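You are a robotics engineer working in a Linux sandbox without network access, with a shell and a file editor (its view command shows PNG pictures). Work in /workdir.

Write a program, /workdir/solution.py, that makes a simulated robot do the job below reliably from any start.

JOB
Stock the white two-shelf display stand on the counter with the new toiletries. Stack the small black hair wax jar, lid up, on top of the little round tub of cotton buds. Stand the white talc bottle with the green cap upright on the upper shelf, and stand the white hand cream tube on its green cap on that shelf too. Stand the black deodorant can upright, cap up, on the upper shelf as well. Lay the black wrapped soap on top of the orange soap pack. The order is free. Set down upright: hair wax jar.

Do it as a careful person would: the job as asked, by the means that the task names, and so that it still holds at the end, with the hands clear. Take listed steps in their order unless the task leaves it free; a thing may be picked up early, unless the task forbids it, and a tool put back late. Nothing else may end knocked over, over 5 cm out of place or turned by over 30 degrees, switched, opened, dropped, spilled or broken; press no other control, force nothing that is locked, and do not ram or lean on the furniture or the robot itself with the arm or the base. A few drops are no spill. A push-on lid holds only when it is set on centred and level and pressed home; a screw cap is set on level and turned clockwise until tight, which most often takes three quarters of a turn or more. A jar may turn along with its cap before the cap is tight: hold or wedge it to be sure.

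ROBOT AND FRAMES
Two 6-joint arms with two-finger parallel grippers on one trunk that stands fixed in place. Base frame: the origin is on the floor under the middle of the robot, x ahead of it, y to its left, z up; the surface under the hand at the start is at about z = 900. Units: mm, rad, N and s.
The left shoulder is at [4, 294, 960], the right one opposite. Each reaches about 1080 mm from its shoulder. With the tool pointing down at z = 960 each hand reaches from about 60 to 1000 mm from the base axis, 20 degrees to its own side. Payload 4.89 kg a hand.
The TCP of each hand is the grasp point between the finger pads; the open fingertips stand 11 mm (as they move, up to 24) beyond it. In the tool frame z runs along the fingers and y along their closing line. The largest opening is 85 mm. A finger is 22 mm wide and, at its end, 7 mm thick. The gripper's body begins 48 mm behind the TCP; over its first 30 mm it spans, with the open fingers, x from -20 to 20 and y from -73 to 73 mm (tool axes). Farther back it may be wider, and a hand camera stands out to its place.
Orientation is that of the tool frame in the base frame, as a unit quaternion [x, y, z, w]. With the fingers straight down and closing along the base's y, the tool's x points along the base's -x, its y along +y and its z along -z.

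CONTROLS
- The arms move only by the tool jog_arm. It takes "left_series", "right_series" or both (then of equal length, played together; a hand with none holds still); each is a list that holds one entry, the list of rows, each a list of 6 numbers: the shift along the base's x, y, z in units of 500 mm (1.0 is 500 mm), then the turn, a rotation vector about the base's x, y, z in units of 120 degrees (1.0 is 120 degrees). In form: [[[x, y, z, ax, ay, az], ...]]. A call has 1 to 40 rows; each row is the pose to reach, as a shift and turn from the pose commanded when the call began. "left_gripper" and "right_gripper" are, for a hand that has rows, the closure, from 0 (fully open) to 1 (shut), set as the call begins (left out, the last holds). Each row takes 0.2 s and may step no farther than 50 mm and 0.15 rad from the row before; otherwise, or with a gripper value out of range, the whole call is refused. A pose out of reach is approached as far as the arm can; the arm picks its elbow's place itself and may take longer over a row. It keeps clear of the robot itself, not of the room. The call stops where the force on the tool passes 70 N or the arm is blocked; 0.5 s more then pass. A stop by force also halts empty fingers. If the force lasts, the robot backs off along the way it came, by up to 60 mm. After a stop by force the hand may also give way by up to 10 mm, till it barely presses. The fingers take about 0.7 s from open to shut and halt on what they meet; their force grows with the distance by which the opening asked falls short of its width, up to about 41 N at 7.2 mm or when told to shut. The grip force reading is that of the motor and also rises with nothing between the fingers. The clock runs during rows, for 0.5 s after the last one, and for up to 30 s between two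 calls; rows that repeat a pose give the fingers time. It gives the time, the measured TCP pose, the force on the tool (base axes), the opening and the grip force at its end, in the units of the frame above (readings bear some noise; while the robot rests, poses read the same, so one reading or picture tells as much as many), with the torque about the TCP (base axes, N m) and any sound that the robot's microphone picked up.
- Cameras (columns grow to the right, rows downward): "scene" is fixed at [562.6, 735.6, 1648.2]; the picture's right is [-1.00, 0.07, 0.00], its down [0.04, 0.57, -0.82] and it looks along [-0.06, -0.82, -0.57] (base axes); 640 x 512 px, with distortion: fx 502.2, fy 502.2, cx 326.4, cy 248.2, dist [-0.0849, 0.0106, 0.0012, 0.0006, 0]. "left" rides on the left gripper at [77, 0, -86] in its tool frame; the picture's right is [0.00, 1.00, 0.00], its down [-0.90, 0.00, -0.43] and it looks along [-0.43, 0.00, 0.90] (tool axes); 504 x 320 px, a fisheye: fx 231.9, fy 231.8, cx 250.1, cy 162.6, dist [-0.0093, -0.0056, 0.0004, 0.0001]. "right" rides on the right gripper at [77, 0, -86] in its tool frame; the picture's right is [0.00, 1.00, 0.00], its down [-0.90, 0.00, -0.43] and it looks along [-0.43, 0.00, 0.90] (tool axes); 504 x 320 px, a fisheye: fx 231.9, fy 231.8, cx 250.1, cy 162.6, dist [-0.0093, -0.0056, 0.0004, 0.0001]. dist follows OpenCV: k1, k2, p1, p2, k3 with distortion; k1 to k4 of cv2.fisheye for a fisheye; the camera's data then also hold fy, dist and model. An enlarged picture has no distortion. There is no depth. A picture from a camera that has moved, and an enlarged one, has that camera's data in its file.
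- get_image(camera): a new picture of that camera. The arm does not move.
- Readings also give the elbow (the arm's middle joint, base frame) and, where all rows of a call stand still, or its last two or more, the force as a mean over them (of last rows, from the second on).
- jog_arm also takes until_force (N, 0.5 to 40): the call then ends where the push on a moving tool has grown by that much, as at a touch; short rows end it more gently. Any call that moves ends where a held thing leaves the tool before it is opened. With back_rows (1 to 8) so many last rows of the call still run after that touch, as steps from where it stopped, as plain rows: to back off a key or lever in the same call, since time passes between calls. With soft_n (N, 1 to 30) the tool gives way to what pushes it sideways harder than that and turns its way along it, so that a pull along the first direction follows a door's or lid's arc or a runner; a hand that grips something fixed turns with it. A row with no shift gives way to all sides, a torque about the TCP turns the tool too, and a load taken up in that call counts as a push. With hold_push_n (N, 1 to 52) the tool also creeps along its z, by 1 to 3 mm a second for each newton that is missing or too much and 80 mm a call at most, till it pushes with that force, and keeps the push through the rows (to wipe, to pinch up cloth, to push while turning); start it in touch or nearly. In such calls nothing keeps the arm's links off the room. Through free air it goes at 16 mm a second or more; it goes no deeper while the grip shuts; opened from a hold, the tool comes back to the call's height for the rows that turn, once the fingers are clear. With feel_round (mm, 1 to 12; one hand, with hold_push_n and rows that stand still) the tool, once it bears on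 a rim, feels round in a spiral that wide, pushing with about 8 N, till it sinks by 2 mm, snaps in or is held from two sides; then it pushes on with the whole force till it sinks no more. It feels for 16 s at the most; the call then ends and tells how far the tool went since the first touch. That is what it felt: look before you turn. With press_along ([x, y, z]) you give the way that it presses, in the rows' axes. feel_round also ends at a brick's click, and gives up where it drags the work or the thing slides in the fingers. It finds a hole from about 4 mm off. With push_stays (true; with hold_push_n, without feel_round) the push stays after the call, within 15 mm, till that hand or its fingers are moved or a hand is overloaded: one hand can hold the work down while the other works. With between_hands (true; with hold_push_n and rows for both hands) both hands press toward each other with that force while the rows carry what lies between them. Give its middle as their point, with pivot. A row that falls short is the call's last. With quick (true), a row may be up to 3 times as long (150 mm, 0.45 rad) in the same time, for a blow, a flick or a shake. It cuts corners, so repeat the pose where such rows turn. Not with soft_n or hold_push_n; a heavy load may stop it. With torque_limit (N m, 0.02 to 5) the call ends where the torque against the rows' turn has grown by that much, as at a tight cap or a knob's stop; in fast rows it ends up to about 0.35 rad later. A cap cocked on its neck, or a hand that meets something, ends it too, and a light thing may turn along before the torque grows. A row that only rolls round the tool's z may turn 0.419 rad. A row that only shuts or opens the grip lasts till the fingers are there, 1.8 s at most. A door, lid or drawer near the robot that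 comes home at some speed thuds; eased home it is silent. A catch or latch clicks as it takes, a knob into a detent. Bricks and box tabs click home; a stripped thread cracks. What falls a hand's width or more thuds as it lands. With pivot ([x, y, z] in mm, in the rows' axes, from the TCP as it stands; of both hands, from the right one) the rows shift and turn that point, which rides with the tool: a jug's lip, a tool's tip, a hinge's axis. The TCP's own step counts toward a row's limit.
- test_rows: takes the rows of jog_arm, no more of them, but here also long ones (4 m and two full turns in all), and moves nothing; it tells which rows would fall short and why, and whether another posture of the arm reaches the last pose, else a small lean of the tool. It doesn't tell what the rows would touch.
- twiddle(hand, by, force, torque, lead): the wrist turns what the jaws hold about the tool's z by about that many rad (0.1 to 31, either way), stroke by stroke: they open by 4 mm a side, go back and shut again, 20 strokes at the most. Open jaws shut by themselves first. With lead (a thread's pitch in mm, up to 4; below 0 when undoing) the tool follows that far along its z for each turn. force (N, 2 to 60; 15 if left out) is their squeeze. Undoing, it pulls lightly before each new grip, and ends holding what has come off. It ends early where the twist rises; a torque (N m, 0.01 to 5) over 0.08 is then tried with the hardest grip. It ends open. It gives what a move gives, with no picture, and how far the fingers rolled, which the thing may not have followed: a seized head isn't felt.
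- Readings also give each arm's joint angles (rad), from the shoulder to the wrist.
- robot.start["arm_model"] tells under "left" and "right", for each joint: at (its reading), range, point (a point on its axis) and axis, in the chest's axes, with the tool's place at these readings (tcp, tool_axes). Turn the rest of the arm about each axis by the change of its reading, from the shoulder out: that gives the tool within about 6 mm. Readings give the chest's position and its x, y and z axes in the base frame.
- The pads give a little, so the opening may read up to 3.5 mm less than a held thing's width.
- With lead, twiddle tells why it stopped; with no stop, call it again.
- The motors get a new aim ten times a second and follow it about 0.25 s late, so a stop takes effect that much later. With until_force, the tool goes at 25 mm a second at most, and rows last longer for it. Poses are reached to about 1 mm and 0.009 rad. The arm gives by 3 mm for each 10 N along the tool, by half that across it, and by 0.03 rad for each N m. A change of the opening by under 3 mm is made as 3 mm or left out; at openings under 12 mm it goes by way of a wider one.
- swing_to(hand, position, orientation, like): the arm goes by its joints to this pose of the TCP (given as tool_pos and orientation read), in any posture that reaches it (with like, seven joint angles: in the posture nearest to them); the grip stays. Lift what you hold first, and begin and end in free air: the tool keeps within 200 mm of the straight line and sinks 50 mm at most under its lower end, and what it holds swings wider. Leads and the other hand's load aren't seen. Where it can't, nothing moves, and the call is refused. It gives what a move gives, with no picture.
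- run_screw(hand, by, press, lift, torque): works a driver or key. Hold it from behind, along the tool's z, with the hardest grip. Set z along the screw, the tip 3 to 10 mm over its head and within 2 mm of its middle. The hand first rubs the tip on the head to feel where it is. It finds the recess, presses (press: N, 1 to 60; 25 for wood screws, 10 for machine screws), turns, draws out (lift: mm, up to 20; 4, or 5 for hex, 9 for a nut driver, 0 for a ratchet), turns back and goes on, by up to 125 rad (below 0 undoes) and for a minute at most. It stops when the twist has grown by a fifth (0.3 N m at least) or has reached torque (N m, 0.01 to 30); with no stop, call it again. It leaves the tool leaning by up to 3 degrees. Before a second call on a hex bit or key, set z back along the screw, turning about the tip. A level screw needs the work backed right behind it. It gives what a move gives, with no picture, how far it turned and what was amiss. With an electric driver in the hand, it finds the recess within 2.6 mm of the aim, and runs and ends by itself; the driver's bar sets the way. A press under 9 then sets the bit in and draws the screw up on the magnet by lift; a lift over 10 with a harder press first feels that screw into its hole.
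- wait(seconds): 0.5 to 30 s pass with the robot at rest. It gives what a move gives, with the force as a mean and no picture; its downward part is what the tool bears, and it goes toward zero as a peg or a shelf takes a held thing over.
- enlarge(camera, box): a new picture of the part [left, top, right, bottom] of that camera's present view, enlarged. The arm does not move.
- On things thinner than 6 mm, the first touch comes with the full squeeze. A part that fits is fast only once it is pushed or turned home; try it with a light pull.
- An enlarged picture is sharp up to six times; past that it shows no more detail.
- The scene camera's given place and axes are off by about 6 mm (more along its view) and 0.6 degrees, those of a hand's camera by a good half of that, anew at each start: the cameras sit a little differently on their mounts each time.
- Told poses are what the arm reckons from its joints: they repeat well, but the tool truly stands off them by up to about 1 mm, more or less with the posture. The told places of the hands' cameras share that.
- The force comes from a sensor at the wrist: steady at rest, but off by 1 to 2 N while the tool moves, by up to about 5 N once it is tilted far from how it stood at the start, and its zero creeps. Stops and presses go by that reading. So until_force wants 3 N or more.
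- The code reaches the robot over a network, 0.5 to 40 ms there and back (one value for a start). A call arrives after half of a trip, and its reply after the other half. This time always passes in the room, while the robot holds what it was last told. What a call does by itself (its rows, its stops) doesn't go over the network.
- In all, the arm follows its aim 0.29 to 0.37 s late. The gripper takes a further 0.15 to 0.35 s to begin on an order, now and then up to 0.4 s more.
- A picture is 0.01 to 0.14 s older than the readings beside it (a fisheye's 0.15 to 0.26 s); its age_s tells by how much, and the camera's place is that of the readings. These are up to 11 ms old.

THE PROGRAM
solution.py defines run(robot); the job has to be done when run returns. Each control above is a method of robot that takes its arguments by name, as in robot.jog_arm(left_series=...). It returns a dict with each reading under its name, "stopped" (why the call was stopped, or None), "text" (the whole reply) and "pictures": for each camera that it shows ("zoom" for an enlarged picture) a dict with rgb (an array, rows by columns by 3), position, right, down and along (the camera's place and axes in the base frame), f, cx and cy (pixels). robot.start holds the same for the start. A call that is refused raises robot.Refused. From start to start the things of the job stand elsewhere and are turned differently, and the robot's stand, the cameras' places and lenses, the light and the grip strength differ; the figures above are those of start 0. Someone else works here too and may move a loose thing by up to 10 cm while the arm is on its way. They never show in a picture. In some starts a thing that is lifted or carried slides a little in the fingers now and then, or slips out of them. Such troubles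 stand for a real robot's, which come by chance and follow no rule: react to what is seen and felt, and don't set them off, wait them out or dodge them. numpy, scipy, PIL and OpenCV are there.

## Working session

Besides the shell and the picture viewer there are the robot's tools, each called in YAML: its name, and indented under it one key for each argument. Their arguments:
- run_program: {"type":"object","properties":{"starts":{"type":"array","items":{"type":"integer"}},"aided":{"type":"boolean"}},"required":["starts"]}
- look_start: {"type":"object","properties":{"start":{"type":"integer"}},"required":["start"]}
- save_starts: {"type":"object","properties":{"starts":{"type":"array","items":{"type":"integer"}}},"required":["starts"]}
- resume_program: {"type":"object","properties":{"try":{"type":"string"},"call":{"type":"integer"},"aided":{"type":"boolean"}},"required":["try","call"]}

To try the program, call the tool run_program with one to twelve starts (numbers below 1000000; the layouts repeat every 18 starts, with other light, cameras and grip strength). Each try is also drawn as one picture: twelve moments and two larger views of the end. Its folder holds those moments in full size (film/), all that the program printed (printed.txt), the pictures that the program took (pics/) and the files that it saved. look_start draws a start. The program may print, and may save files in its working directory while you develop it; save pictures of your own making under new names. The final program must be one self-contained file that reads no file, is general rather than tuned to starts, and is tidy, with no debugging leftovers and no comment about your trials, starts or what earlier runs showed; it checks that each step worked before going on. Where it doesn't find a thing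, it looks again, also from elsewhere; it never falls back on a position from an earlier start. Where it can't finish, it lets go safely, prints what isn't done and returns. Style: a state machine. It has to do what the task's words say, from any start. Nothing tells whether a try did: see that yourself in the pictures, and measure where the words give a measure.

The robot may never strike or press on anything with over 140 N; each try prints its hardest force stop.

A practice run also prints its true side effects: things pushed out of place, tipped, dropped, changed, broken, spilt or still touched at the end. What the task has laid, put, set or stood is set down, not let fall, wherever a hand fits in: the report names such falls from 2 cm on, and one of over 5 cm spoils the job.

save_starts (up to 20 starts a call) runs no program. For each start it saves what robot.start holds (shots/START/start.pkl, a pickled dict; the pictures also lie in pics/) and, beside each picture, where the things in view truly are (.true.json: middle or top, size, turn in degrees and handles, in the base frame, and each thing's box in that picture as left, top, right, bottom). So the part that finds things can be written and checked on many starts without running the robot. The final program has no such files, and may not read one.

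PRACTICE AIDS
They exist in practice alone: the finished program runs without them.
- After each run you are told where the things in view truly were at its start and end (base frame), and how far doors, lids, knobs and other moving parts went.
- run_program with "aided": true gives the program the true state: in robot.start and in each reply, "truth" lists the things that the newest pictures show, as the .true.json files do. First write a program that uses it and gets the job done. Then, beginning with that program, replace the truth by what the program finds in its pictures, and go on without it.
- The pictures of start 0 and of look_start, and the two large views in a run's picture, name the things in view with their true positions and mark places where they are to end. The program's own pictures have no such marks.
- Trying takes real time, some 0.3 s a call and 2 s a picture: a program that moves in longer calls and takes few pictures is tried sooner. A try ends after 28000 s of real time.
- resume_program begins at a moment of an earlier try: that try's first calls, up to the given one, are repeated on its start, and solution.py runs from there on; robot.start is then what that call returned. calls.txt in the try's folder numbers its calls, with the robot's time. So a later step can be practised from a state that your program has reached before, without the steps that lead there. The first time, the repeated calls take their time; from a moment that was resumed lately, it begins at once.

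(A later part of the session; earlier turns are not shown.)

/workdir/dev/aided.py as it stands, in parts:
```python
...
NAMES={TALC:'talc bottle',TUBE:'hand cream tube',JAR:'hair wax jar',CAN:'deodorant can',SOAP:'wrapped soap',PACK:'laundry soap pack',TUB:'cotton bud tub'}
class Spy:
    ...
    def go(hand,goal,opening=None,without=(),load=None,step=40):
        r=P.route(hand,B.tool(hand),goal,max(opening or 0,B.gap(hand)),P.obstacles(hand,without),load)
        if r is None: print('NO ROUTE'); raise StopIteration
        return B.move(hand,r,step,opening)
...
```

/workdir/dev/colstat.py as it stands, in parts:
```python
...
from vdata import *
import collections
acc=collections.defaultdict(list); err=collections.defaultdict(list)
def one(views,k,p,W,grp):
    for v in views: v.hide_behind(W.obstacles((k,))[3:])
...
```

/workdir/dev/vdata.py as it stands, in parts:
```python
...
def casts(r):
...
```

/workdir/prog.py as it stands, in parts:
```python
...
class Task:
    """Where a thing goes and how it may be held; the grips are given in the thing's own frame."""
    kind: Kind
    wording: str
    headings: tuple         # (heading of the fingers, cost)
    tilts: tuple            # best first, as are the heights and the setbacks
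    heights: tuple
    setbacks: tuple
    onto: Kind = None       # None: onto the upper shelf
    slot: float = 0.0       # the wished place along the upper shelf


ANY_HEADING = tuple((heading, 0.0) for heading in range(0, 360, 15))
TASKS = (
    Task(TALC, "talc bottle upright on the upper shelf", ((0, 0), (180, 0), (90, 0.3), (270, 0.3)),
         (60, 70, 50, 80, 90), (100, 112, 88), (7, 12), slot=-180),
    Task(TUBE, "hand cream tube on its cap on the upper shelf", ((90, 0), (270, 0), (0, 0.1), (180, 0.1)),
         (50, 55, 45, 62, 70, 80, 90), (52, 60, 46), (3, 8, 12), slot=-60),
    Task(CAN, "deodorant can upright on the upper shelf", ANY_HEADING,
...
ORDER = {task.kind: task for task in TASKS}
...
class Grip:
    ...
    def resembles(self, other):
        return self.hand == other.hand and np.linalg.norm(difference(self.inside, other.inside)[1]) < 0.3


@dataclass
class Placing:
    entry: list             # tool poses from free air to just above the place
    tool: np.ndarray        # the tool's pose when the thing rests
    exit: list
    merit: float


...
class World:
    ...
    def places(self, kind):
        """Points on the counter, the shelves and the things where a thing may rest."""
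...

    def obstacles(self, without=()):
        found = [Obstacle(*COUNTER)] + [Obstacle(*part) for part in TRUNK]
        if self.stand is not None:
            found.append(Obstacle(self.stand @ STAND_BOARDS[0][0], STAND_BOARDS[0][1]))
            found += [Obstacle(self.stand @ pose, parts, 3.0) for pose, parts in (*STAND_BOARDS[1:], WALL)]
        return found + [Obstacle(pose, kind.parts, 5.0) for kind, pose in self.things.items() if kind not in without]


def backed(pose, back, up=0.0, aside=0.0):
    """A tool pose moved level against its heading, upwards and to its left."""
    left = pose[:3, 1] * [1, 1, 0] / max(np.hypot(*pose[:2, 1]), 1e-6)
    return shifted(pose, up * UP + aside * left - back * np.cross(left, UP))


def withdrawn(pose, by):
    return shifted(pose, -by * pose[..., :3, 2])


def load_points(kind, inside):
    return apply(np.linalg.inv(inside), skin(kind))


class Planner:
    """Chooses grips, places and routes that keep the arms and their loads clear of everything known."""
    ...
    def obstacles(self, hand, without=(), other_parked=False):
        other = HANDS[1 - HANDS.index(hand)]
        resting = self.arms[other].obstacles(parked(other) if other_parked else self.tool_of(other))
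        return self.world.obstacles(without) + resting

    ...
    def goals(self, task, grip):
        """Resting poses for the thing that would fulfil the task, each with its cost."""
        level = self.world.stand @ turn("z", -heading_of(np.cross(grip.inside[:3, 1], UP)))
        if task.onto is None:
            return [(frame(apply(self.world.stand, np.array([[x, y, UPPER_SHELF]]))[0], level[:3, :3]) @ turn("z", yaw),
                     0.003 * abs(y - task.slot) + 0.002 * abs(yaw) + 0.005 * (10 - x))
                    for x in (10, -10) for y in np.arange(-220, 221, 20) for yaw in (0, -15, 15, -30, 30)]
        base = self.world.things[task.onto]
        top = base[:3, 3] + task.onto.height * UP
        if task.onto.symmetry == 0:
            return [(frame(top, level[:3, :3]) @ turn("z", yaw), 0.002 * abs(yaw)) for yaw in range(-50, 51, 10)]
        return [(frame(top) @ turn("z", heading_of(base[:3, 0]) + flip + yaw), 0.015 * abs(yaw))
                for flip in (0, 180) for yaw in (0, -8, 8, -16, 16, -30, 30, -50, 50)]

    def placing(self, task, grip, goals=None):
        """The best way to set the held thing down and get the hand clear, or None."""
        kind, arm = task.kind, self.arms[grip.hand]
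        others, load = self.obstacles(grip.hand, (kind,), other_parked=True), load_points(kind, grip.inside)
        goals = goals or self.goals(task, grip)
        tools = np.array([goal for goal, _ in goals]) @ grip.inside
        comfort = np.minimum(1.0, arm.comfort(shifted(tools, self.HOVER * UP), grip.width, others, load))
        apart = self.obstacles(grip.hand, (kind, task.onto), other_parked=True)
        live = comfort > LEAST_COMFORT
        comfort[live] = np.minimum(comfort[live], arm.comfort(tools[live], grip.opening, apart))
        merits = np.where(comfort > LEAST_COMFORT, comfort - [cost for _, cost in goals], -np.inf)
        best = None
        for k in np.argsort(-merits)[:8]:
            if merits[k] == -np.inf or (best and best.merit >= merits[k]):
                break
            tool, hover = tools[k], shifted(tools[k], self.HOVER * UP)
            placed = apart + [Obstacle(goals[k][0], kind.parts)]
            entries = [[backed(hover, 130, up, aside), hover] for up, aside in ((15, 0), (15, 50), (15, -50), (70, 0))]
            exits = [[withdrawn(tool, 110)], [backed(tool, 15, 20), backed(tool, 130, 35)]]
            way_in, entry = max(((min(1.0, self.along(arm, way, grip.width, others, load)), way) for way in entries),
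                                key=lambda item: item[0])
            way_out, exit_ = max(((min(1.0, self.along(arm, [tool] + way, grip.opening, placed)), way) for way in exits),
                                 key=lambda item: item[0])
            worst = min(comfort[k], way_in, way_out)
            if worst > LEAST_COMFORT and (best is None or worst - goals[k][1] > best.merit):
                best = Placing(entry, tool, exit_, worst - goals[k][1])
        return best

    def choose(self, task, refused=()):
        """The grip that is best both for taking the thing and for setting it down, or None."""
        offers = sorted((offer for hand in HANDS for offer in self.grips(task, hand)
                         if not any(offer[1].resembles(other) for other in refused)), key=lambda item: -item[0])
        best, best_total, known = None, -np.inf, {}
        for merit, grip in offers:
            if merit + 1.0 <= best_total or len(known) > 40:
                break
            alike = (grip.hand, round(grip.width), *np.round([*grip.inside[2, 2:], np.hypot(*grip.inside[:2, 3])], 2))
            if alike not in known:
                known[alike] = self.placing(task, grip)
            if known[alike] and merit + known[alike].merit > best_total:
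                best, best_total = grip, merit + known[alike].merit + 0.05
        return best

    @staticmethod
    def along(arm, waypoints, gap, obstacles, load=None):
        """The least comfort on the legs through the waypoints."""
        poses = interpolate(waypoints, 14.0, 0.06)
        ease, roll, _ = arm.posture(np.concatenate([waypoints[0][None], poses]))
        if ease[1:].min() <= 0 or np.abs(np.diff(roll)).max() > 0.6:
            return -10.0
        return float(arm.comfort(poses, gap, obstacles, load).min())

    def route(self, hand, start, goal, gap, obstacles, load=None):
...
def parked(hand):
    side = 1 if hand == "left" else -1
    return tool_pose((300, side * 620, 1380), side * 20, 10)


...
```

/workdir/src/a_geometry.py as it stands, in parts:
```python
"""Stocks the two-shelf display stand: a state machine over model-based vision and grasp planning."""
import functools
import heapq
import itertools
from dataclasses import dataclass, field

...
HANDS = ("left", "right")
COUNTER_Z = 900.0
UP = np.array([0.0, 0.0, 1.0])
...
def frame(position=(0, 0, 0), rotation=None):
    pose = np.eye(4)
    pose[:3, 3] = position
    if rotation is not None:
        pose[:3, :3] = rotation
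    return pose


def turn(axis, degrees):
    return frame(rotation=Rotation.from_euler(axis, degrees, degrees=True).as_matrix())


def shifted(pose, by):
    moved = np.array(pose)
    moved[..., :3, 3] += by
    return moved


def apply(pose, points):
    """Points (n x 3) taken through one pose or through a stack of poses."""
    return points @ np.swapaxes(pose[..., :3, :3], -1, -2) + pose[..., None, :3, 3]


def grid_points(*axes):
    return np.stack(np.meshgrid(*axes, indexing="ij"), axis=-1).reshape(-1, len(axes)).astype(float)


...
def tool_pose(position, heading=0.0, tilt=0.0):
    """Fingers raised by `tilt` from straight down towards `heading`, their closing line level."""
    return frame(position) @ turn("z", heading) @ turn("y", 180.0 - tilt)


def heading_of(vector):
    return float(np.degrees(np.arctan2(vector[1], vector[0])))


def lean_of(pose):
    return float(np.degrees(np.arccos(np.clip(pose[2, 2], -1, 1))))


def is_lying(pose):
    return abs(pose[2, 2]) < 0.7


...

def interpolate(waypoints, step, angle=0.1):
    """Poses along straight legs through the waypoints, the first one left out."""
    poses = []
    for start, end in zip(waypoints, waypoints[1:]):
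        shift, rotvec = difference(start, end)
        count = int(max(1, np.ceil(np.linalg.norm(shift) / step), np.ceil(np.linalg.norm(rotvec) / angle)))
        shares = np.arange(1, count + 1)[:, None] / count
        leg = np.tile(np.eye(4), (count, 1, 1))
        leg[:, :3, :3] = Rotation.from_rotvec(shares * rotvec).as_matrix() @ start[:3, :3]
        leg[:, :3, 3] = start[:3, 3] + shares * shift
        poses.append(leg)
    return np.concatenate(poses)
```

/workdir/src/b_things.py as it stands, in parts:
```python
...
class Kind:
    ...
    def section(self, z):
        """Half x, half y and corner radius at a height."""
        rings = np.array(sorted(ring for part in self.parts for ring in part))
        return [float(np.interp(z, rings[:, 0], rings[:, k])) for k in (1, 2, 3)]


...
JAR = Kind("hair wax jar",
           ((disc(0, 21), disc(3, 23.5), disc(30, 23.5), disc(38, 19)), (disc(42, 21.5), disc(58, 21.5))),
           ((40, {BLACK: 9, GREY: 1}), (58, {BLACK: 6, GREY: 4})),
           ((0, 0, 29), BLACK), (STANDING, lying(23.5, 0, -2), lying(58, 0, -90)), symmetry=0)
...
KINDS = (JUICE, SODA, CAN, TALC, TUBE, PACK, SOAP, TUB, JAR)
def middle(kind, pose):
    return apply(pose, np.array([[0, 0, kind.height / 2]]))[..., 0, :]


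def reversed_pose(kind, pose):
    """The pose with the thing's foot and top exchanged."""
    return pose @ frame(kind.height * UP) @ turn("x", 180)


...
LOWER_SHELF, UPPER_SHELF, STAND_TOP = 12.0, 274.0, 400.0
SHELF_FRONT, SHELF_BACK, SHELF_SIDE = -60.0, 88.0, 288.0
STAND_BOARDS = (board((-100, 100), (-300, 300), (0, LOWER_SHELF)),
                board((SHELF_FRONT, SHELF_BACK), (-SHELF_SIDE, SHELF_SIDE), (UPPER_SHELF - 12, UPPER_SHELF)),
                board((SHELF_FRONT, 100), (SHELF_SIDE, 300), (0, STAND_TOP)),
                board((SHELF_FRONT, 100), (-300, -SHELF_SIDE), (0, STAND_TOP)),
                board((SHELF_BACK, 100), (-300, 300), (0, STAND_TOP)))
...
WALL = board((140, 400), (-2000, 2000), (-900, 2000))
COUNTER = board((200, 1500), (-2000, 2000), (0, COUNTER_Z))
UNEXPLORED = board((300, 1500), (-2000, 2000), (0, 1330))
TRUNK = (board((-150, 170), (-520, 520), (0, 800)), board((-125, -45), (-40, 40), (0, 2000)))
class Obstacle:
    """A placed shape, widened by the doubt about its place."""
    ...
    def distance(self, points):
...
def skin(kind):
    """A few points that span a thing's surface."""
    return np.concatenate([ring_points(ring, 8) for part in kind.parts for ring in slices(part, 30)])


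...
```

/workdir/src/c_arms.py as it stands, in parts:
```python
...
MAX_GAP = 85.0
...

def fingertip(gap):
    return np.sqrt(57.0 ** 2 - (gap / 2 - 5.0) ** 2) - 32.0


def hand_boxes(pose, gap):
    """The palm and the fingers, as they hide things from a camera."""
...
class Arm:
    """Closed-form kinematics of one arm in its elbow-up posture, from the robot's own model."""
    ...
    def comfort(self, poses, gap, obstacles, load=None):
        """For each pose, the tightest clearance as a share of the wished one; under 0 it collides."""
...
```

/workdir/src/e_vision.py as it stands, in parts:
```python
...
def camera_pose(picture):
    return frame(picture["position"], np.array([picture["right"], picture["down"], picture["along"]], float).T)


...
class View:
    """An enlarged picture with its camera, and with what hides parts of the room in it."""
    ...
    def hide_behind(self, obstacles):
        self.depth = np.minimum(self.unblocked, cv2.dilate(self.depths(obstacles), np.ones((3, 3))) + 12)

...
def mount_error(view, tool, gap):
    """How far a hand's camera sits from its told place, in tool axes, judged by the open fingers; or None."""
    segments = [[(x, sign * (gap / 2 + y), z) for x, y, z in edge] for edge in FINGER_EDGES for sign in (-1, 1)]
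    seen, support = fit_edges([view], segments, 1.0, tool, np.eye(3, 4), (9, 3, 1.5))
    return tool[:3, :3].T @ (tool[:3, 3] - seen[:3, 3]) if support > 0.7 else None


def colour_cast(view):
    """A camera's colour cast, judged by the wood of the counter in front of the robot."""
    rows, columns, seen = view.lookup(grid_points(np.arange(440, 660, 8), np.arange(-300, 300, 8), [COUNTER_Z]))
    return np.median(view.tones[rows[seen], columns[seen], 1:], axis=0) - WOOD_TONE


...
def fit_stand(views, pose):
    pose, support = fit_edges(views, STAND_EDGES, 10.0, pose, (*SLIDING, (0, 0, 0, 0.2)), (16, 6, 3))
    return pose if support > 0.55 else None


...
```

```bash
cd /workdir && python3 - <<'E'
p='src/a_geometry.py'; s=open(p).read()
s=s.replace("import functools\n","import collections\nimport functools\n").replace("import dataclass, field","import dataclass, field, replace")
s=s.replace('''def interpolate(''','''def angle_between(start, end):
    return float(np.degrees(np.linalg.norm(difference(start, end)[1])))


def interpolate(''')
open(p,'w').write(s)

p='src/d_planning.py'; s=open(p).read()
def rep(a,b):
    global s
    assert a in s,a
    s=s.replace(a,b)
rep('''    slot: float = 0.0       # the wished place along the upper shelf
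''','''    slot: float = 0.0       # the wished place along the upper shelf
    aside: bool = False

    def detour(self):
        """The task of moving the thing, by any grip, to a free spot of the counter."""
        return replace(self, onto=None, aside=True, tilts=(90, 75, 105, 60, 120, 45, 135, 30, 150, 0),
                       heights=(self.heights[0], 0.5 * self.kind.height, 0.3 * self.kind.height), setbacks=(3, 9, 14))
''')
rep("return self.hand == other.hand and np.linalg.norm(difference(self.inside, other.inside)[1]) < 0.3","return self.hand == other.hand and angle_between(self.inside, other.inside) < 17")
a=s.index("    def obstacles(self, without=()):\n        found = [Obstacle(*COUNTER)]"); b=s.index("def backed(")
s=s[:a]+'''    def contents(self, without=()):
        """The stand and the things."""
        if self.stand is None:
            return []
        boards = [Obstacle(self.stand @ pose, parts, 3.0 * (k > 0)) for k, (pose, parts) in enumerate(STAND_BOARDS)]
        return boards + [Obstacle(pose, kind.parts, 5.0) for kind, pose in self.things.items() if kind not in without]

    def obstacles(self, without=()):
        behind = Obstacle(*UNEXPLORED) if self.stand is None else Obstacle(self.stand @ WALL[0], WALL[1], 3.0)
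        return [Obstacle(*part) for part in (COUNTER, *TRUNK)] + [behind] + self.contents(without)

    def knows(self, task):
        return task.kind in self.things and (task.onto is None or task.onto in self.things)

    def fulfils(self, task):
        if not self.knows(task) or lean_of(self.things[task.kind]) > 10:
            return False
        if task.onto is None:
            x, _, z = (np.linalg.inv(self.stand) @ self.things[task.kind])[:3, 3]
            return abs(z - UPPER_SHELF) < 6 and x > SHELF_FRONT + 20
        x, y, z = (np.linalg.inv(self.things[task.onto]) @ self.things[task.kind])[:3, 3]
        return abs(z - task.onto.height) < 6 and np.hypot(x, y) < 0.5 * task.onto.section(10)[1]


'''+s[b:]
rep('''        """Resting poses for the thing that would fulfil the task, each with its cost."""
''','''        """Resting poses for the thing that would fulfil the task, each with its cost."""
        if task.aside:
            return self.free_spots(task.kind, grip)
''')
rep('''    def placing(self, task, grip, goals=None):''','''    def free_spots(self, kind, grip):
        """Resting poses on the open counter, standing ones and those with room around them cheapest."""
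        spots = apply(self.world.stand, grid_points(np.arange(-340, -190, 45), np.arange(-380, 381, 60), [0]))
        room = np.min([other.distance(spots + 20 * UP) for other in self.world.contents((kind,))], axis=0)
        costs = (0.004 * np.maximum(170 - room, 0)
                 + 0.0008 * np.linalg.norm(spots - self.tool_of(grip.hand)[:3, 3], axis=1))
        goals = []
        for rank, rest in enumerate(kind.rests):
            rest = shifted(rest, -middle(kind, rest) * [1, 1, 0])
            rolls = [rest @ turn("z", roll) for roll in range(0, 360, kind.symmetry or 15)]
            rest = min(rolls, key=lambda pose: abs((pose @ grip.inside)[2, 1]) + (pose @ grip.inside)[2, 2])
            if (rest @ grip.inside)[2, 2] < -0.15:
                goals += [(frame(spots[k]) @ turn("z", yaw) @ rest, costs[k] + 0.6 * rank)
                          for k in np.argsort(costs)[:14] for yaw in range(0, 360, 30)]
        return goals

    def placing(self, task, grip):''')
rep('''        goals = goals or self.goals(task, grip)
''','''        goals = self.goals(task, grip)
        if not goals:
            return None
''')
rep("best = Placing(entry, tool, exit_, worst - goals[k][1])","best = Placing(goals[k][0], entry, tool, exit_, worst - goals[k][1])")
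rep("class Placing:\n","class Placing:\n    pose: np.ndarray        # the thing's resting pose\n")
rep("    def choose(self, task, refused=()):","    def best_grip(self, task, refused):")
rep('''    @staticmethod
    def along(''','''    def plan(self, task):
        """The best grip for which there is a route to the thing and a route on with it, or None."""
        refused = []
        while len(refused) < 6 and (grip := self.best_grip(task, refused)):
            tool, placing = self.world.things[task.kind] @ grip.inside, self.placing(task, grip)
            hand, load = grip.hand, load_points(task.kind, grip.inside)
            if (placing and self.route(hand, self.tool_of(hand), withdrawn(tool, self.STANDOFF), grip.opening,
                                       self.obstacles(hand, other_parked=True))
                    and self.route(hand, shifted(tool, self.LIFT * UP), placing.entry[0], grip.width,
                                   self.obstacles(hand, (task.kind,), other_parked=True), load)):
                return grip
            refused.append(grip)
        return None

    def best_of(self, hand, ways, gap, obstacles, load=None):
        """The first of the ways that is comfortable, else the least tight one."""
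        return max(ways, key=lambda way: min(1.0, self.along(self.arms[hand], way, gap, obstacles, load)))

    @staticmethod
    def along(''')
open(p,'w').write(s)
E
cat > src/g_body.py <<'E'
# ---------------------------------------------------------------- the robot

class Halted(Exception):
    """A move could not be planned or did not end where it should."""


class Body:
    """The robot's controls in terms of poses, with the newest readings."""

    def __init__(self, robot):
        self.robot, self.reading = robot, robot.start
        self.arms = {hand: Arm(robot.start, hand) for hand in HANDS}

    def tool(self, hand):
        turned = Rotation.from_quat(self.reading[f"{hand}_orientation"]).as_matrix()
        return frame(self.reading[f"{hand}_tool_pos"], turned)

    def gap(self, hand):
        return float(self.reading[f"{hand}_finger_gap"])

    def is_at(self, hand, pose):
        tool = self.tool(hand)
        return np.linalg.norm(tool[:3, 3] - pose[:3, 3]) < 6 and angle_between(tool, pose) < 3

    def play(self, hand, poses, opening=None, **options):
        """Runs through the poses, one a row; returns why it was stopped, or None."""
        if opening is not None:
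            options[f"{hand}_gripper"] = float(np.clip(1 - opening / MAX_GAP, 0, 1))
        while len(poses):
            now = self.tool(hand)
            near = itertools.takewhile(lambda pose: angle_between(now, pose) < 160, poses[:40])
            rows = [np.r_[shift / 500, rotvec / np.radians(120)].tolist()
                    for shift, rotvec in (difference(now, pose) for pose in near)]
            try:
                self.reading = self.robot.jog_arm(**{f"{hand}_series": [rows]}, **options)
            except self.robot.Refused as refusal:
                raise Halted(str(refusal)) from refusal
            if self.reading["stopped"]:
                return self.reading["stopped"]
            poses = poses[len(rows):]
        return None

    def move(self, hand, waypoints, step=40.0, opening=None):
        """Moves through the waypoints and comes to rest at the last."""
        poses = list(interpolate([self.tool(hand), *waypoints], step, min(0.13, step / 300)))
        stop = self.play(hand, poses + poses[-1:] * 2, opening)
        if stop or not self.is_at(hand, poses[-1]):
            raise Halted(stop or f"the {hand} hand fell short")

    def set_fingers(self, hand, opening):
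        self.play(hand, [self.tool(hand)] * 6, opening)

    def lower_to_touch(self, hand, floor):
        """Goes slowly straight down, at most to a height; tells whether something was met."""
        now = self.tool(hand)
        lowest = shifted(now, min(floor - now[2, 3], -3.0) * UP)
        return self.play(hand, interpolate([now, lowest], 1.5), until_force=3.0) is not None

    def rest(self):
        self.reading = self.robot.wait(seconds=0.7)


class Eyes:
    """The hands' cameras, and what they tell about the world."""

    def __init__(self, body, world):
        self.body, self.world = body, world
        self.lenses = body.robot.start["pictures"]
        self.mounts = {hand: np.linalg.inv(body.tool(hand)) @ camera_pose(self.lenses[hand]) for hand in HANDS}
        self.errors, self.casts = {}, {}

    def picture(self, hand, points):
        """An enlarged picture of the given points."""
        lens = self.lenses[hand]
        local = apply(np.linalg.inv(self.body.tool(hand) @ self.mounts[hand]), points)
        radial = np.maximum(np.hypot(local[:, 0], local[:, 1]), 1e-6)
        angle = np.minimum(np.arctan2(radial, local[:, 2]), 0.9)
        pixels = local[:, :2] * (lens["f"] * angle / radial)[:, None] + [lens["cx"], lens["cy"]]
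        size = np.array(lens["rgb"].shape[1::-1])
        low = np.clip(pixels.min(axis=0) - 4, 0, size - 50)
        high = np.clip(pixels.max(axis=0) + 4, low + 50, size)
        return self.body.robot.enlarge(camera=hand, box=[int(value) for value in (*low, *high)])["pictures"]["zoom"]

    def look(self, hand, points):
        body, other = self.body, other_hand(hand)
        robot = hand_boxes(body.tool(hand), body.gap(hand)) + body.arms[other].obstacles(body.tool(other))
        return View(self.picture(hand, points), robot, body.tool(hand)[:3, :3] @ self.errors.get(hand, np.zeros(3)),
                    self.casts.get(hand, np.zeros(2)))

    def look_at_counter(self, hand):
        return self.look(hand, grid_points([320, 560, 800], self.body.tool(hand)[1, 3] + np.array([-300, 0, 300]),
                                           [COUNTER_Z]))

    def look_at_shelf(self, hand):
        side = self.body.arms[hand].side
        return self.look(hand, apply(self.world.stand, grid_points([-110, 100], side * np.array([-110, 100, 310]),
                                                                   [UPPER_SHELF, STAND_TOP])))

    def calibrate(self, hand):
        """Learns the camera's colour cast, and its true place if the fingers show clearly."""
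        if hand not in self.casts:
            self.casts[hand] = colour_cast(self.look_at_counter(hand))
        if hand not in self.errors:
            tool = self.body.tool(hand)
            view = View(self.picture(hand, apply(tool, grid_points([-14, 18], [-56, 56], [-24, 20]))))
            if (error := mount_error(view, tool, self.body.gap(hand))) is not None:
                self.errors[hand] = error

    def inspect(self, hand, kind, turning=True):
        """A close look at a thing where it is believed to be."""
        pose = self.world.things[kind]
        view = self.look(hand, (apply(pose, skin(kind))[:, None] + grid_points(*[(-22, 22)] * 3)).reshape(-1, 3))
        view.hide_behind(self.world.contents((kind,)))
        sighting = refine([view], kind, pose, turning)
        if kind is JAR and turning:
            reverse = refine([view], kind, reversed_pose(kind, sighting.pose))
            return reverse if reverse.score > sighting.score + 0.04 else sighting
        return sighting

    def take_stock(self, views):
        """Confirms the things where they are believed to be, and searches for the others."""
        world = self.world

        def hiding(kind):
            others = world.contents((kind,))
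            for view in views:
                view.hide_behind(others)
            return others

        for kind in [kind for kind in reversed(KINDS) if kind in world.things]:
            if any(task.onto is kind and world.fulfils(task) for task in TASKS):
                continue
            hiding(kind)
            sighting, settled = refine(views, kind, world.things[kind]), kind in ORDER and world.fulfils(ORDER[kind])
            if sighting.score < (0.3 if settled else 0.45):
                del world.things[kind]
            elif not settled or displacement(kind, sighting.pose, world.things[kind]) > 8:
                world.things[kind] = sighting.pose
        for kind in KINDS:
            if kind not in world.things:
                sighting = search(views, kind, world.places(kind), hiding(kind))
                if sighting.score > 0.4:
                    world.things[kind] = sighting.pose


E
cat > src/h_machine.py <<'E'
# ---------------------------------------------------------------- the state machine

# Where a hand looks from, as (x, y to its own side, tilt): over the counter, at the shelf (relative to
# the stand), and over the counter's end. A later round is used when an earlier one has missed something.
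ROUNDS = (((520, 130, 0), (-230, 170, 22), (520, 390, 0)),
          ((440, 40, 10), (-330, 60, 32), (430, 480, 12)),
          ((600, 250, -12), (-190, 300, 18), (620, 470, -5)))
MOST_GRASPS, MOST_APPROACHES, MOST_SETBACKS = 7, 16, 25
EMPTY_GAP = 0.8


class Stocker:
    """Each state is a method that does one step, checks it and returns the next state."""

    def __init__(self, robot):
        self.body, self.world = Body(robot), World()
        self.eyes = Eyes(self.body, self.world)
        self.planner = Planner(self.body.arms, self.world, self.body.tool)
        self.task = self.grip = self.placing = None
        self.hand = HANDS[0]
        self.held_gap = None            # the opening at which the load was gripped; None with empty hands
        self.views, self.round = [], 0
        self.surveyed = False           # nothing has been handled since the last survey
        self.second_reach = False
        self.grasps, self.approaches, self.setbacks = collections.Counter(), collections.Counter(), 0

    def run(self):
        state = self.find_stand
        while state:
            try:
                state = state()
            except Halted as reason:
                print(f"Setback: {reason}")
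                self.setbacks += 1
                state = self.recover if self.setbacks < MOST_SETBACKS + 3 else None
        for task in TASKS:
            print(f"{'Done' if self.world.fulfils(task) else 'NOT DONE'}: {task.wording}")

    # ------------------------------------------------------------ moving

    def travel(self, hand, goal, opening=None):
        """Moves along a planned route, with the load if there is one."""
        self.hand, carrying = hand, self.held_gap is not None
        load = load_points(self.task.kind, self.grip.inside) if carrying else None
        obstacles = self.planner.obstacles(hand, (self.task.kind,) if carrying else ())
        for _ in range(4):
            route = self.planner.route(hand, self.body.tool(hand), goal, max(opening or 0, self.body.gap(hand)),
                                       obstacles, load)
            if route:
                return self.body.move(hand, route, 30.0 if carrying else 40.0, opening)
        raise Halted(f"no route for the {hand} hand")

    def park(self, hand):
        if not self.body.is_at(hand, parked(hand)):
            self.travel(hand, parked(hand))

    def visit(self, hand, station, origin=(0.0, 0.0), height=1400.0):
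        x, y, tilt = station
        self.travel(hand, tool_pose((origin[0] + x, origin[1] + self.body.arms[hand].side * y, height), 0, tilt), MAX_GAP)

    def check_load(self):
        if abs(self.body.gap(self.hand) - self.held_gap) > 8:
            raise Halted(f"the {self.task.kind.name} is no longer held as it was")

    def lose_sight(self):
        self.world.things.pop(self.task.kind, None)
        self.surveyed = False

    # ------------------------------------------------------------ looking round

    def find_stand(self):
        for hand in HANDS:
            self.visit(hand, ROUNDS[0][0] if self.round == 0 else ROUNDS[self.round][2])
            self.eyes.calibrate(hand)
            self.views.append(self.eyes.look_at_counter(hand))
        self.world.stand = find_stand(self.views)
        if self.world.stand is not None:
            self.views, self.round = [], 0
            return self.survey
        self.round += 1
        return self.find_stand if self.round < len(ROUNDS) else self.finish

    def survey(self):
        inner, shelf, outer = ROUNDS[self.round]
        for hand in (self.hand, other_hand(self.hand)):
            self.park(other_hand(hand))
            self.visit(hand, inner)
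            self.views.append(self.eyes.look_at_counter(hand))
            self.visit(hand, shelf, self.world.stand[:2, 3], 1450.0)
            self.eyes.calibrate(hand)
            self.views.append(self.eyes.look_at_shelf(hand))
            self.visit(hand, outer)
            self.views.append(self.eyes.look_at_counter(hand))
        if not self.world.things and (stand := fit_stand(self.views, self.world.stand)) is not None:
            self.world.stand = stand
        self.eyes.take_stock(self.views)
        self.round += 1
        if len(self.world.things) < len(KINDS) and self.round < len(ROUNDS):
            return self.survey
        self.views, self.round, self.surveyed = [], 0, True
        return self.choose

    def choose(self):
        waiting = [task for task in TASKS if self.world.knows(task) and not self.world.fulfils(task)
                   and self.grasps[task.kind] < MOST_GRASPS and self.approaches[task.kind] < MOST_APPROACHES]
        for task in waiting + [task.detour() for task in waiting]:
            if grip := self.planner.plan(task):
                self.task, self.grip, self.second_reach = task, grip, False
                return self.approach
        return self.finish if self.surveyed else self.survey

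    # ------------------------------------------------------------ taking a thing

    def grip_pose(self):
        return self.world.things[self.task.kind] @ self.grip.inside

    def approach(self):
        self.approaches[self.task.kind] += 1
        self.surveyed = False
        self.park(other_hand(self.grip.hand))
        self.travel(self.grip.hand, withdrawn(self.grip_pose(), Planner.STANDOFF), self.grip.opening)
        return self.aim

    def aim(self):
        kind = self.task.kind
        believed, sighting = self.world.things[kind], self.eyes.inspect(self.hand, kind)
        if sighting.support < 0.55 or sighting.colour < 0.5:
            self.lose_sight()
            return self.back_off
        self.world.things[kind] = sighting.pose
        if displacement(kind, believed, sighting.pose) > 8 or angle_between(believed, sighting.pose) > 12:
            return self.choose
        return self.reach

    def reach(self):
        """Brings the open fingers round the thing, and looks whether it has stayed where it was."""
        kind, standoff = self.task.kind, withdrawn(self.grip_pose(), Planner.STANDOFF)
        self.body.move(self.hand, [standoff, self.grip_pose()], 20.0)
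        sighting = self.eyes.inspect(self.hand, kind, turning=False)
        if self.second_reach or sighting.support > 0.5 and displacement(kind, self.world.things[kind], sighting.pose) < 8:
            return self.grasp
        self.second_reach = True
        self.body.move(self.hand, [standoff], 20.0)
        return self.aim

    def grasp(self):
        self.grasps[self.task.kind] += 1
        self.body.set_fingers(self.hand, 0.0)
        if abs(self.body.gap(self.hand) - self.grip.width) > 11:
            print(f"Missed the {self.task.kind.name}")
            self.lose_sight()
            return self.back_off
        self.held_gap = self.body.gap(self.hand)
        self.body.move(self.hand, [shifted(self.body.tool(self.hand), Planner.LIFT * UP)], 20.0)
        self.check_load()
        return self.check_base if self.task.onto else self.carry

    # ------------------------------------------------------------ setting it down

    def plan_placing(self):
        self.placing = self.planner.placing(self.task, self.grip)
        if self.placing is None:
            raise Halted(f"no way to set the {self.task.kind.name} down")

    def check_base(self):
        """Carries the thing to where the camera sees past it what it is to be put on."""
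        kind, base = self.task.kind, self.task.onto
        self.plan_placing()
        lookouts = [[backed(self.placing.tool, *way)] * 2 for way in ((100, 110), (130, 90), (100, 110, 60), (100, 110, -60))]
        self.travel(self.hand, self.planner.best_of(self.hand, lookouts, self.grip.width, self.planner.obstacles(self.hand, (kind,)),
                                                    load_points(kind, self.grip.inside))[0])
        self.check_load()
        self.world.things[kind] = self.body.tool(self.hand) @ np.linalg.inv(self.grip.inside)
        believed, sighting = self.world.things[base], self.eyes.inspect(self.hand, base)
        if sighting.support < 0.55 or sighting.colour < 0.5:
            del self.world.things[base]
            raise Halted(f"the {base.name} is not where it was")
        self.world.things[base] = sighting.pose
        return self.carry if displacement(base, believed, sighting.pose) < 8 else self.check_base

    def carry(self):
        self.plan_placing()
        if not self.task.onto:
            self.travel(self.hand, self.placing.entry[0])
            self.body.move(self.hand, self.placing.entry[1:], 20.0)
        else:
            self.travel(self.hand, self.placing.entry[-1])
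        self.check_load()
        return self.set_down

    def set_down(self):
        """Lowers the thing till it rests. A touch that comes early counts only if it is felt twice."""
        level, before = self.placing.tool[2, 3], np.inf
        for _ in range(4):
            touched = self.body.lower_to_touch(self.hand, level - 12)
            self.check_load()
            above = self.body.tool(self.hand)[2, 3] - level
            if not touched or above < 4 or before - above < 2.5:
                break
            before = above
        if touched and above < 24:
            return self.release
        self.body.move(self.hand, self.placing.entry[-1:], 20.0)
        raise Halted(f"the {self.task.kind.name} did not come to rest where it should")

    def release(self):
        self.body.set_fingers(self.hand, self.grip.opening)
        self.held_gap, self.world.things[self.task.kind] = None, self.placing.pose
        self.body.move(self.hand, self.placing.exit, 20.0)
        return self.verify

    def verify(self):
        kind = self.task.kind
        sighting = self.eyes.inspect(self.hand, kind)
        if sighting.support < 0.5 or sighting.colour < 0.4 or displacement(kind, self.placing.pose, sighting.pose) > 14:
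            self.lose_sight()
            return self.survey
        self.world.things[kind] = sighting.pose
        return self.choose

    # ------------------------------------------------------------ when something has gone wrong

    def recover(self):
        self.views, self.round, self.surveyed = [], 0, False
        if self.held_gap is None:
            return self.back_off
        self.body.rest()
        gap = self.body.gap(self.hand)
        if gap < EMPTY_GAP:
            self.lose_sight()
            return self.back_off
        if self.task.aside or abs(gap - self.held_gap) > 8 or self.setbacks >= MOST_SETBACKS:
            return self.put_down_here
        self.task = self.task.detour()
        return self.carry

    def put_down_here(self):
        """Lowers the load straight down, as far as the hand has room, and lets it go."""
        tool = self.body.tool(self.hand)
        way = interpolate([tool, shifted(tool, (COUNTER_Z - tool[2, 3]) * UP)], 5.0)
        room = self.body.arms[self.hand].comfort(way, self.grip.opening, self.planner.obstacles(self.hand, (self.task.kind,)))
        self.body.lower_to_touch(self.hand, way[np.argmax(room < 0.1)][2, 3] + 5)
        self.lose_sight()
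        return self.back_off

    def back_off(self):
        """Opens the fingers and takes the hand clear by the freest short way."""
        hand = self.hand
        opening = max(self.body.gap(hand), self.grip.opening if self.grip else 0.0)
        self.body.set_fingers(hand, opening)
        self.held_gap, tool = None, self.body.tool(hand)
        if tool[2, 3] < 1380:
            ways = [[tool, withdrawn(tool, 25), shifted(withdrawn(tool, 25), 110 * UP)], [tool, withdrawn(tool, 110)],
                    [tool, backed(tool, 110, 20)], [tool, withdrawn(tool, 40)]]
            self.body.move(hand, self.planner.best_of(hand, ways, opening, self.planner.obstacles(hand))[1:], 20.0)
        if self.setbacks >= MOST_SETBACKS:
            return self.finish
        return self.find_stand if self.world.stand is None else self.survey

    def finish(self):
        for hand in (self.hand, other_hand(self.hand)):
            self.park(hand)


def run(robot):
    Stocker(robot).run()
E
python3 - <<'E'
p='/workdir/src/b_things.py'; s=open(p).read()
s=s.replace('''def reversed_pose(''','''def displacement(kind, start, end):
    return float(np.linalg.norm(middle(kind, end) - middle(kind, start)))


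def reversed_pose(''')
open(p,'w').write(s)
p='/workdir/src/c_arms.py'; s=open(p).read()
s=s.replace('''def fingertip(''','''def other_hand(hand):
    return HANDS[1 - HANDS.index(hand)]


def fingertip(''')
open(p,'w').write(s)
p='/workdir/src/d_planning.py'; s=open(p).read()
s=s.replace("other = HANDS[1 - HANDS.index(hand)]","other = other_hand(hand)")
open(p,'w').write(s)
E
cat > dev/trace.py <<'E'
"""dev wrapper: runs prog with logging (log.txt) and recording (rec.pkl); optional injected drops"""
import sys,pickle,time,traceback,io,contextlib; sys.path[:0]=['/workdir','/workdir/dev']
import prog
from prog import *
from aided import NAMES
STATES='find_stand survey choose approach aim reach grasp check_base carry set_down release verify recover put_down_here back_off finish'.split()
def fmt(k,p):
    if p is None: return 'None'
    return f"{middle(k,p).round(0)} lean{lean_of(p):.0f} yaw{heading_of(p[:3,2] if is_lying(p) else p[:3,0]):.0f}"
class Spy:
    def __init__(s,r): s.r=r; s.start=r.start; s.Refused=r.Refused; s.T={}; s.n=0; s.hook=None; s.note(r.start,'start')
    def note(s,rep,what):
        for t in rep.get('truth') or []: s.T[t['name']]=t
        if rep.get('stopped') and 'as much as was asked' not in rep['stopped']: print('   stop:',s.n,rep['stopped'])
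        for l in rep['text'].split('\n'):
            if any(w in l for w in('sound','short','heard','thud')): print('   text:',s.n,l[:200])
    def __getattr__(s,n):
        def f(**k):
            s.n+=1
            rep=s.hook(n,k) if s.hook else None
            rep=rep or getattr(s.r,n)(**k); s.note(rep,n); return rep
        return f
def main(robot,setup=None):
    spy=Spy(robot); S=Stocker(spy); rec=[]; cur=['']; t00=time.process_time()
    def tr(k):
        t=spy.T.get(NAMES.get(k)); return f" | true {t['centre']} t{t['tilt']} y{t['yaw']}" if t else ''
    for name in STATES:
        def wrap(name=name,f=getattr(S,name)):
            def g():
                cur[0]=name; t0=time.process_time(); h=S.hand
                print(f"[{spy.n} t={S.body.reading['time']:.0f}] {name} {S.task.kind.name if S.task else ''}{' ASIDE' if S.task and S.task.aside else ''} {h} gap {S.body.gap(h)} at {S.body.tool(h)[:3,3].round(0)}")
                r=f()
                if name=='choose' and r is S.approach: g_=S.grip; print(f"     -> {S.task.kind.name} {g_.hand} tilt {180-lean_of(g_.inside):.0f} h {g_.inside[2,3]:.0f} w {g_.width:.0f} tool lean {180-lean_of(S.grip_pose()):.0f} cpu {time.process_time()-t0:.1f}")
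                if name=='set_down' : print(f"     touch {S.body.tool(h)[2,3]-S.placing.tool[2,3]:.1f}")
                if name=='survey':
                    print(f"     stand {S.world.stand[:2,3].round(1)} {heading_of(S.world.stand[:3,0]):.1f} errors {({h:e.round(1).tolist() for h,e in S.eyes.errors.items()})} cpu {time.process_time()-t0:.1f}")
                return r
            return g
        setattr(S,name,wrap())
    look=S.eyes.look; pic=S.eyes.picture; last=[None]
    def picture(h,p): last[0]=pic(h,p); return last[0]
    def look2(h,p):
        v=look(h,p)
        rec.append(dict(tag=cur[0],kind=S.task.kind.name if S.task else '',call=spy.n,raw=(h,last[0]),truth=dict(spy.T),tools={a:S.body.tool(a) for a in HANDS},gaps={a:S.body.gap(a) for a in HANDS},
            cast={a:(S.eyes.casts.get(a,np.zeros(2)),S.eyes.errors.get(a,np.zeros(3))) for a in HANDS},stand=S.world.stand,things={k.name:p for k,p in S.world.things.items()}))
        return v
    S.eyes.look=look2; S.eyes.picture=picture
    insp=S.eyes.inspect
    def inspect(h,k,turning=True):
        b=S.world.things[k]; s=insp(h,k,turning)
        print(f"     see {k.name} c{s.colour:.2f} s{s.support:.2f} d{displacement(k,b,s.pose):.1f} a{angle_between(b,s.pose):.0f} {fmt(k,s.pose)}{tr(k)}"); return s
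    S.eyes.inspect=inspect
    if not hasattr(prog,'_orig'): prog._orig=(prog.search,prog.refine)
    osearch,orefine=prog._orig; depth=[0]
    def search(v,k,*a):
        depth[0]+=1; s=osearch(v,k,*a); depth[0]-=1
        print(f"     found {k.name} c{s.colour:.2f} s{s.support:.2f} ={s.score:.2f} {fmt(k,s.pose)}{tr(k)}"); return s
    def refine(v,k,p,*a):
        s=orefine(v,k,p,*a)
        if not depth[0] and cur[0]=='survey': print(f"     kept? {k.name} c{s.colour:.2f} s{s.support:.2f} ={s.score:.2f} d{displacement(k,p,s.pose):.1f} {fmt(k,s.pose)}{tr(k)}")
        return s
    prog.search,prog.refine=search,refine
    if setup: setup(S,spy,cur)
    out=sys.stdout
    with open('log.txt','w') as f, contextlib.redirect_stdout(f):
        try: S.run()
        except Exception: traceback.print_exc(file=f); print('CRASH',file=out)
        finally: print('cpu',round(time.process_time()-t00)); pickle.dump(rec,open('rec.pkl','wb'))
    print(''.join(l for l in open('log.txt') if l.startswith(('NOT','Setback','Missed')))[:500])
def run(robot): main(robot)
E
python3 dev/build.py && cat > solution.py <<'E'
import sys; sys.path[:0]=['/workdir','/workdir/dev']
import importlib.util
spec=importlib.util.spec_from_file_location('devtrace','/workdir/dev/trace.py'); m=importlib.util.module_from_spec(spec); spec.loader.exec_module(m)
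run=m.run
E
mv dev/trace.py dev/tracer.py; cat > solution.py <<'E'
import sys; sys.path[:0]=['/workdir','/workdir/dev']
from tracer import run
E
python3 -c "import solution"
```

```text
(no output)
```

run_program:
  starts: [54,55]
  aided: true

```text
start 54: the program ran to its end; ended at 201 s after 100 calls; force stops 0; side effects: none; picture: runs/008_start54/film.png
truly, at the start (base frame, mm): hair wax jar middle [438.0, 130.0, 928.0], turned 90.0 degrees; cotton bud tub middle [786.0, 200.0, 1215.0], turned 90.0 degrees; talc bottle middle [371.0, -420.0, 981.0], turned -10.0 degrees; upper display shelf top [786.0, 0.0, 1174.0], turned 0.0 degrees; hand cream tube middle [575.0, 32.0, 970.0], turned -167.0 degrees; deodorant can middle [506.0, 240.0, 924.0], turned 90.0 degrees; wrapped soap middle [541.0, -137.0, 917.0], turned 38.0 degrees; laundry soap pack middle [736.0, -150.0, 929.0], turned 90.0 degrees; lid middle [530.0, 360.0, 1129.0], turned -100.0 degrees; talc cap middle [371.0, -420.0, 1055.0], turned -10.0 degrees
truly, at the end (base frame, mm): hair wax jar middle [783.0, 198.0, 1287.0], turned 85.0 degrees; cotton bud tub middle [786.0, 200.0, 1215.0], turned 90.0 degrees; talc bottle middle [780.0, -180.0, 1255.0], turned 67.0 degrees; upper display shelf top [786.0, 0.0, 1174.0], turned 0.0 degrees; hand cream tube middle [786.0, -60.0, 1244.0], turned 90.0 degrees; deodorant can middle [783.0, 80.0, 1232.0], turned 94.0 degrees; wrapped soap middle [738.0, -151.0, 963.0], turned 91.0 degrees; laundry soap pack middle [736.0, -150.0, 929.0], turned 90.0 degrees; lid middle [530.0, 360.0, 1129.0], turned -100.0 degrees
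truly, parts that move: light switch rocker turns from -7 (shut) to 7 (open) degrees: 7 at the start, 7 to 7 on the way, 7 at the end; top drawer unit drawer slides from 0 (shut) to 475 (open) mm: 0 at the start, 0 to 0 on the way, 0 at the end; second drawer unit drawer slides from 0 (shut) to 475 (open) mm: 0 at the start, 0 to 0 on the way, 0 at the end

start 55: the program ran to its end; ended at 201 s after 101 calls; force stops 0; side effects: none; picture: runs/008_start55/film.png
truly, at the start (base frame, mm): hair wax jar middle [538.0, 130.0, 928.0], turned 90.0 degrees; cotton bud tub middle [886.0, 200.0, 1215.0], turned 90.0 degrees; talc bottle middle [619.0, -327.0, 981.0], turned 47.0 degrees; upper display shelf top [886.0, 0.0, 1174.0], turned 0.0 degrees; hand cream tube middle [487.0, 231.0, 970.0], turned -146.0 degrees; deodorant can middle [606.0, 240.0, 924.0], turned 90.0 degrees; wrapped soap middle [710.0, -150.0, 917.0], turned -8.0 degrees; laundry soap pack middle [836.0, -150.0, 929.0], turned 90.0 degrees
truly, at the end (base frame, mm): hair wax jar middle [883.0, 201.0, 1287.0], turned 105.0 degrees; cotton bud tub middle [886.0, 200.0, 1215.0], turned 90.0 degrees; talc bottle middle [878.0, -179.0, 1255.0], turned 2.0 degrees; upper display shelf top [886.0, 0.0, 1174.0], turned 0.0 degrees; hand cream tube middle [879.0, -59.0, 1244.0], turned 179.0 degrees; deodorant can middle [884.0, 82.0, 1232.0], turned 98.0 degrees; wrapped soap middle [837.0, -149.0, 963.0], turned -91.0 degrees; laundry soap pack middle [836.0, -150.0, 929.0], turned 90.0 degrees
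truly, parts that move: light switch rocker turns from -7 (shut) to 7 (open) degrees: 7 at the start, 7 to 7 on the way, 7 at the end; top drawer unit drawer slides from 0 (shut) to 475 (open) mm: 0 at the start, 0 to 0 on the way, 0 at the end; second drawer unit drawer slides from 0 (shut) to 475 (open) mm: 0 at the start, 0 to 0 on the way, 0 at the end
```

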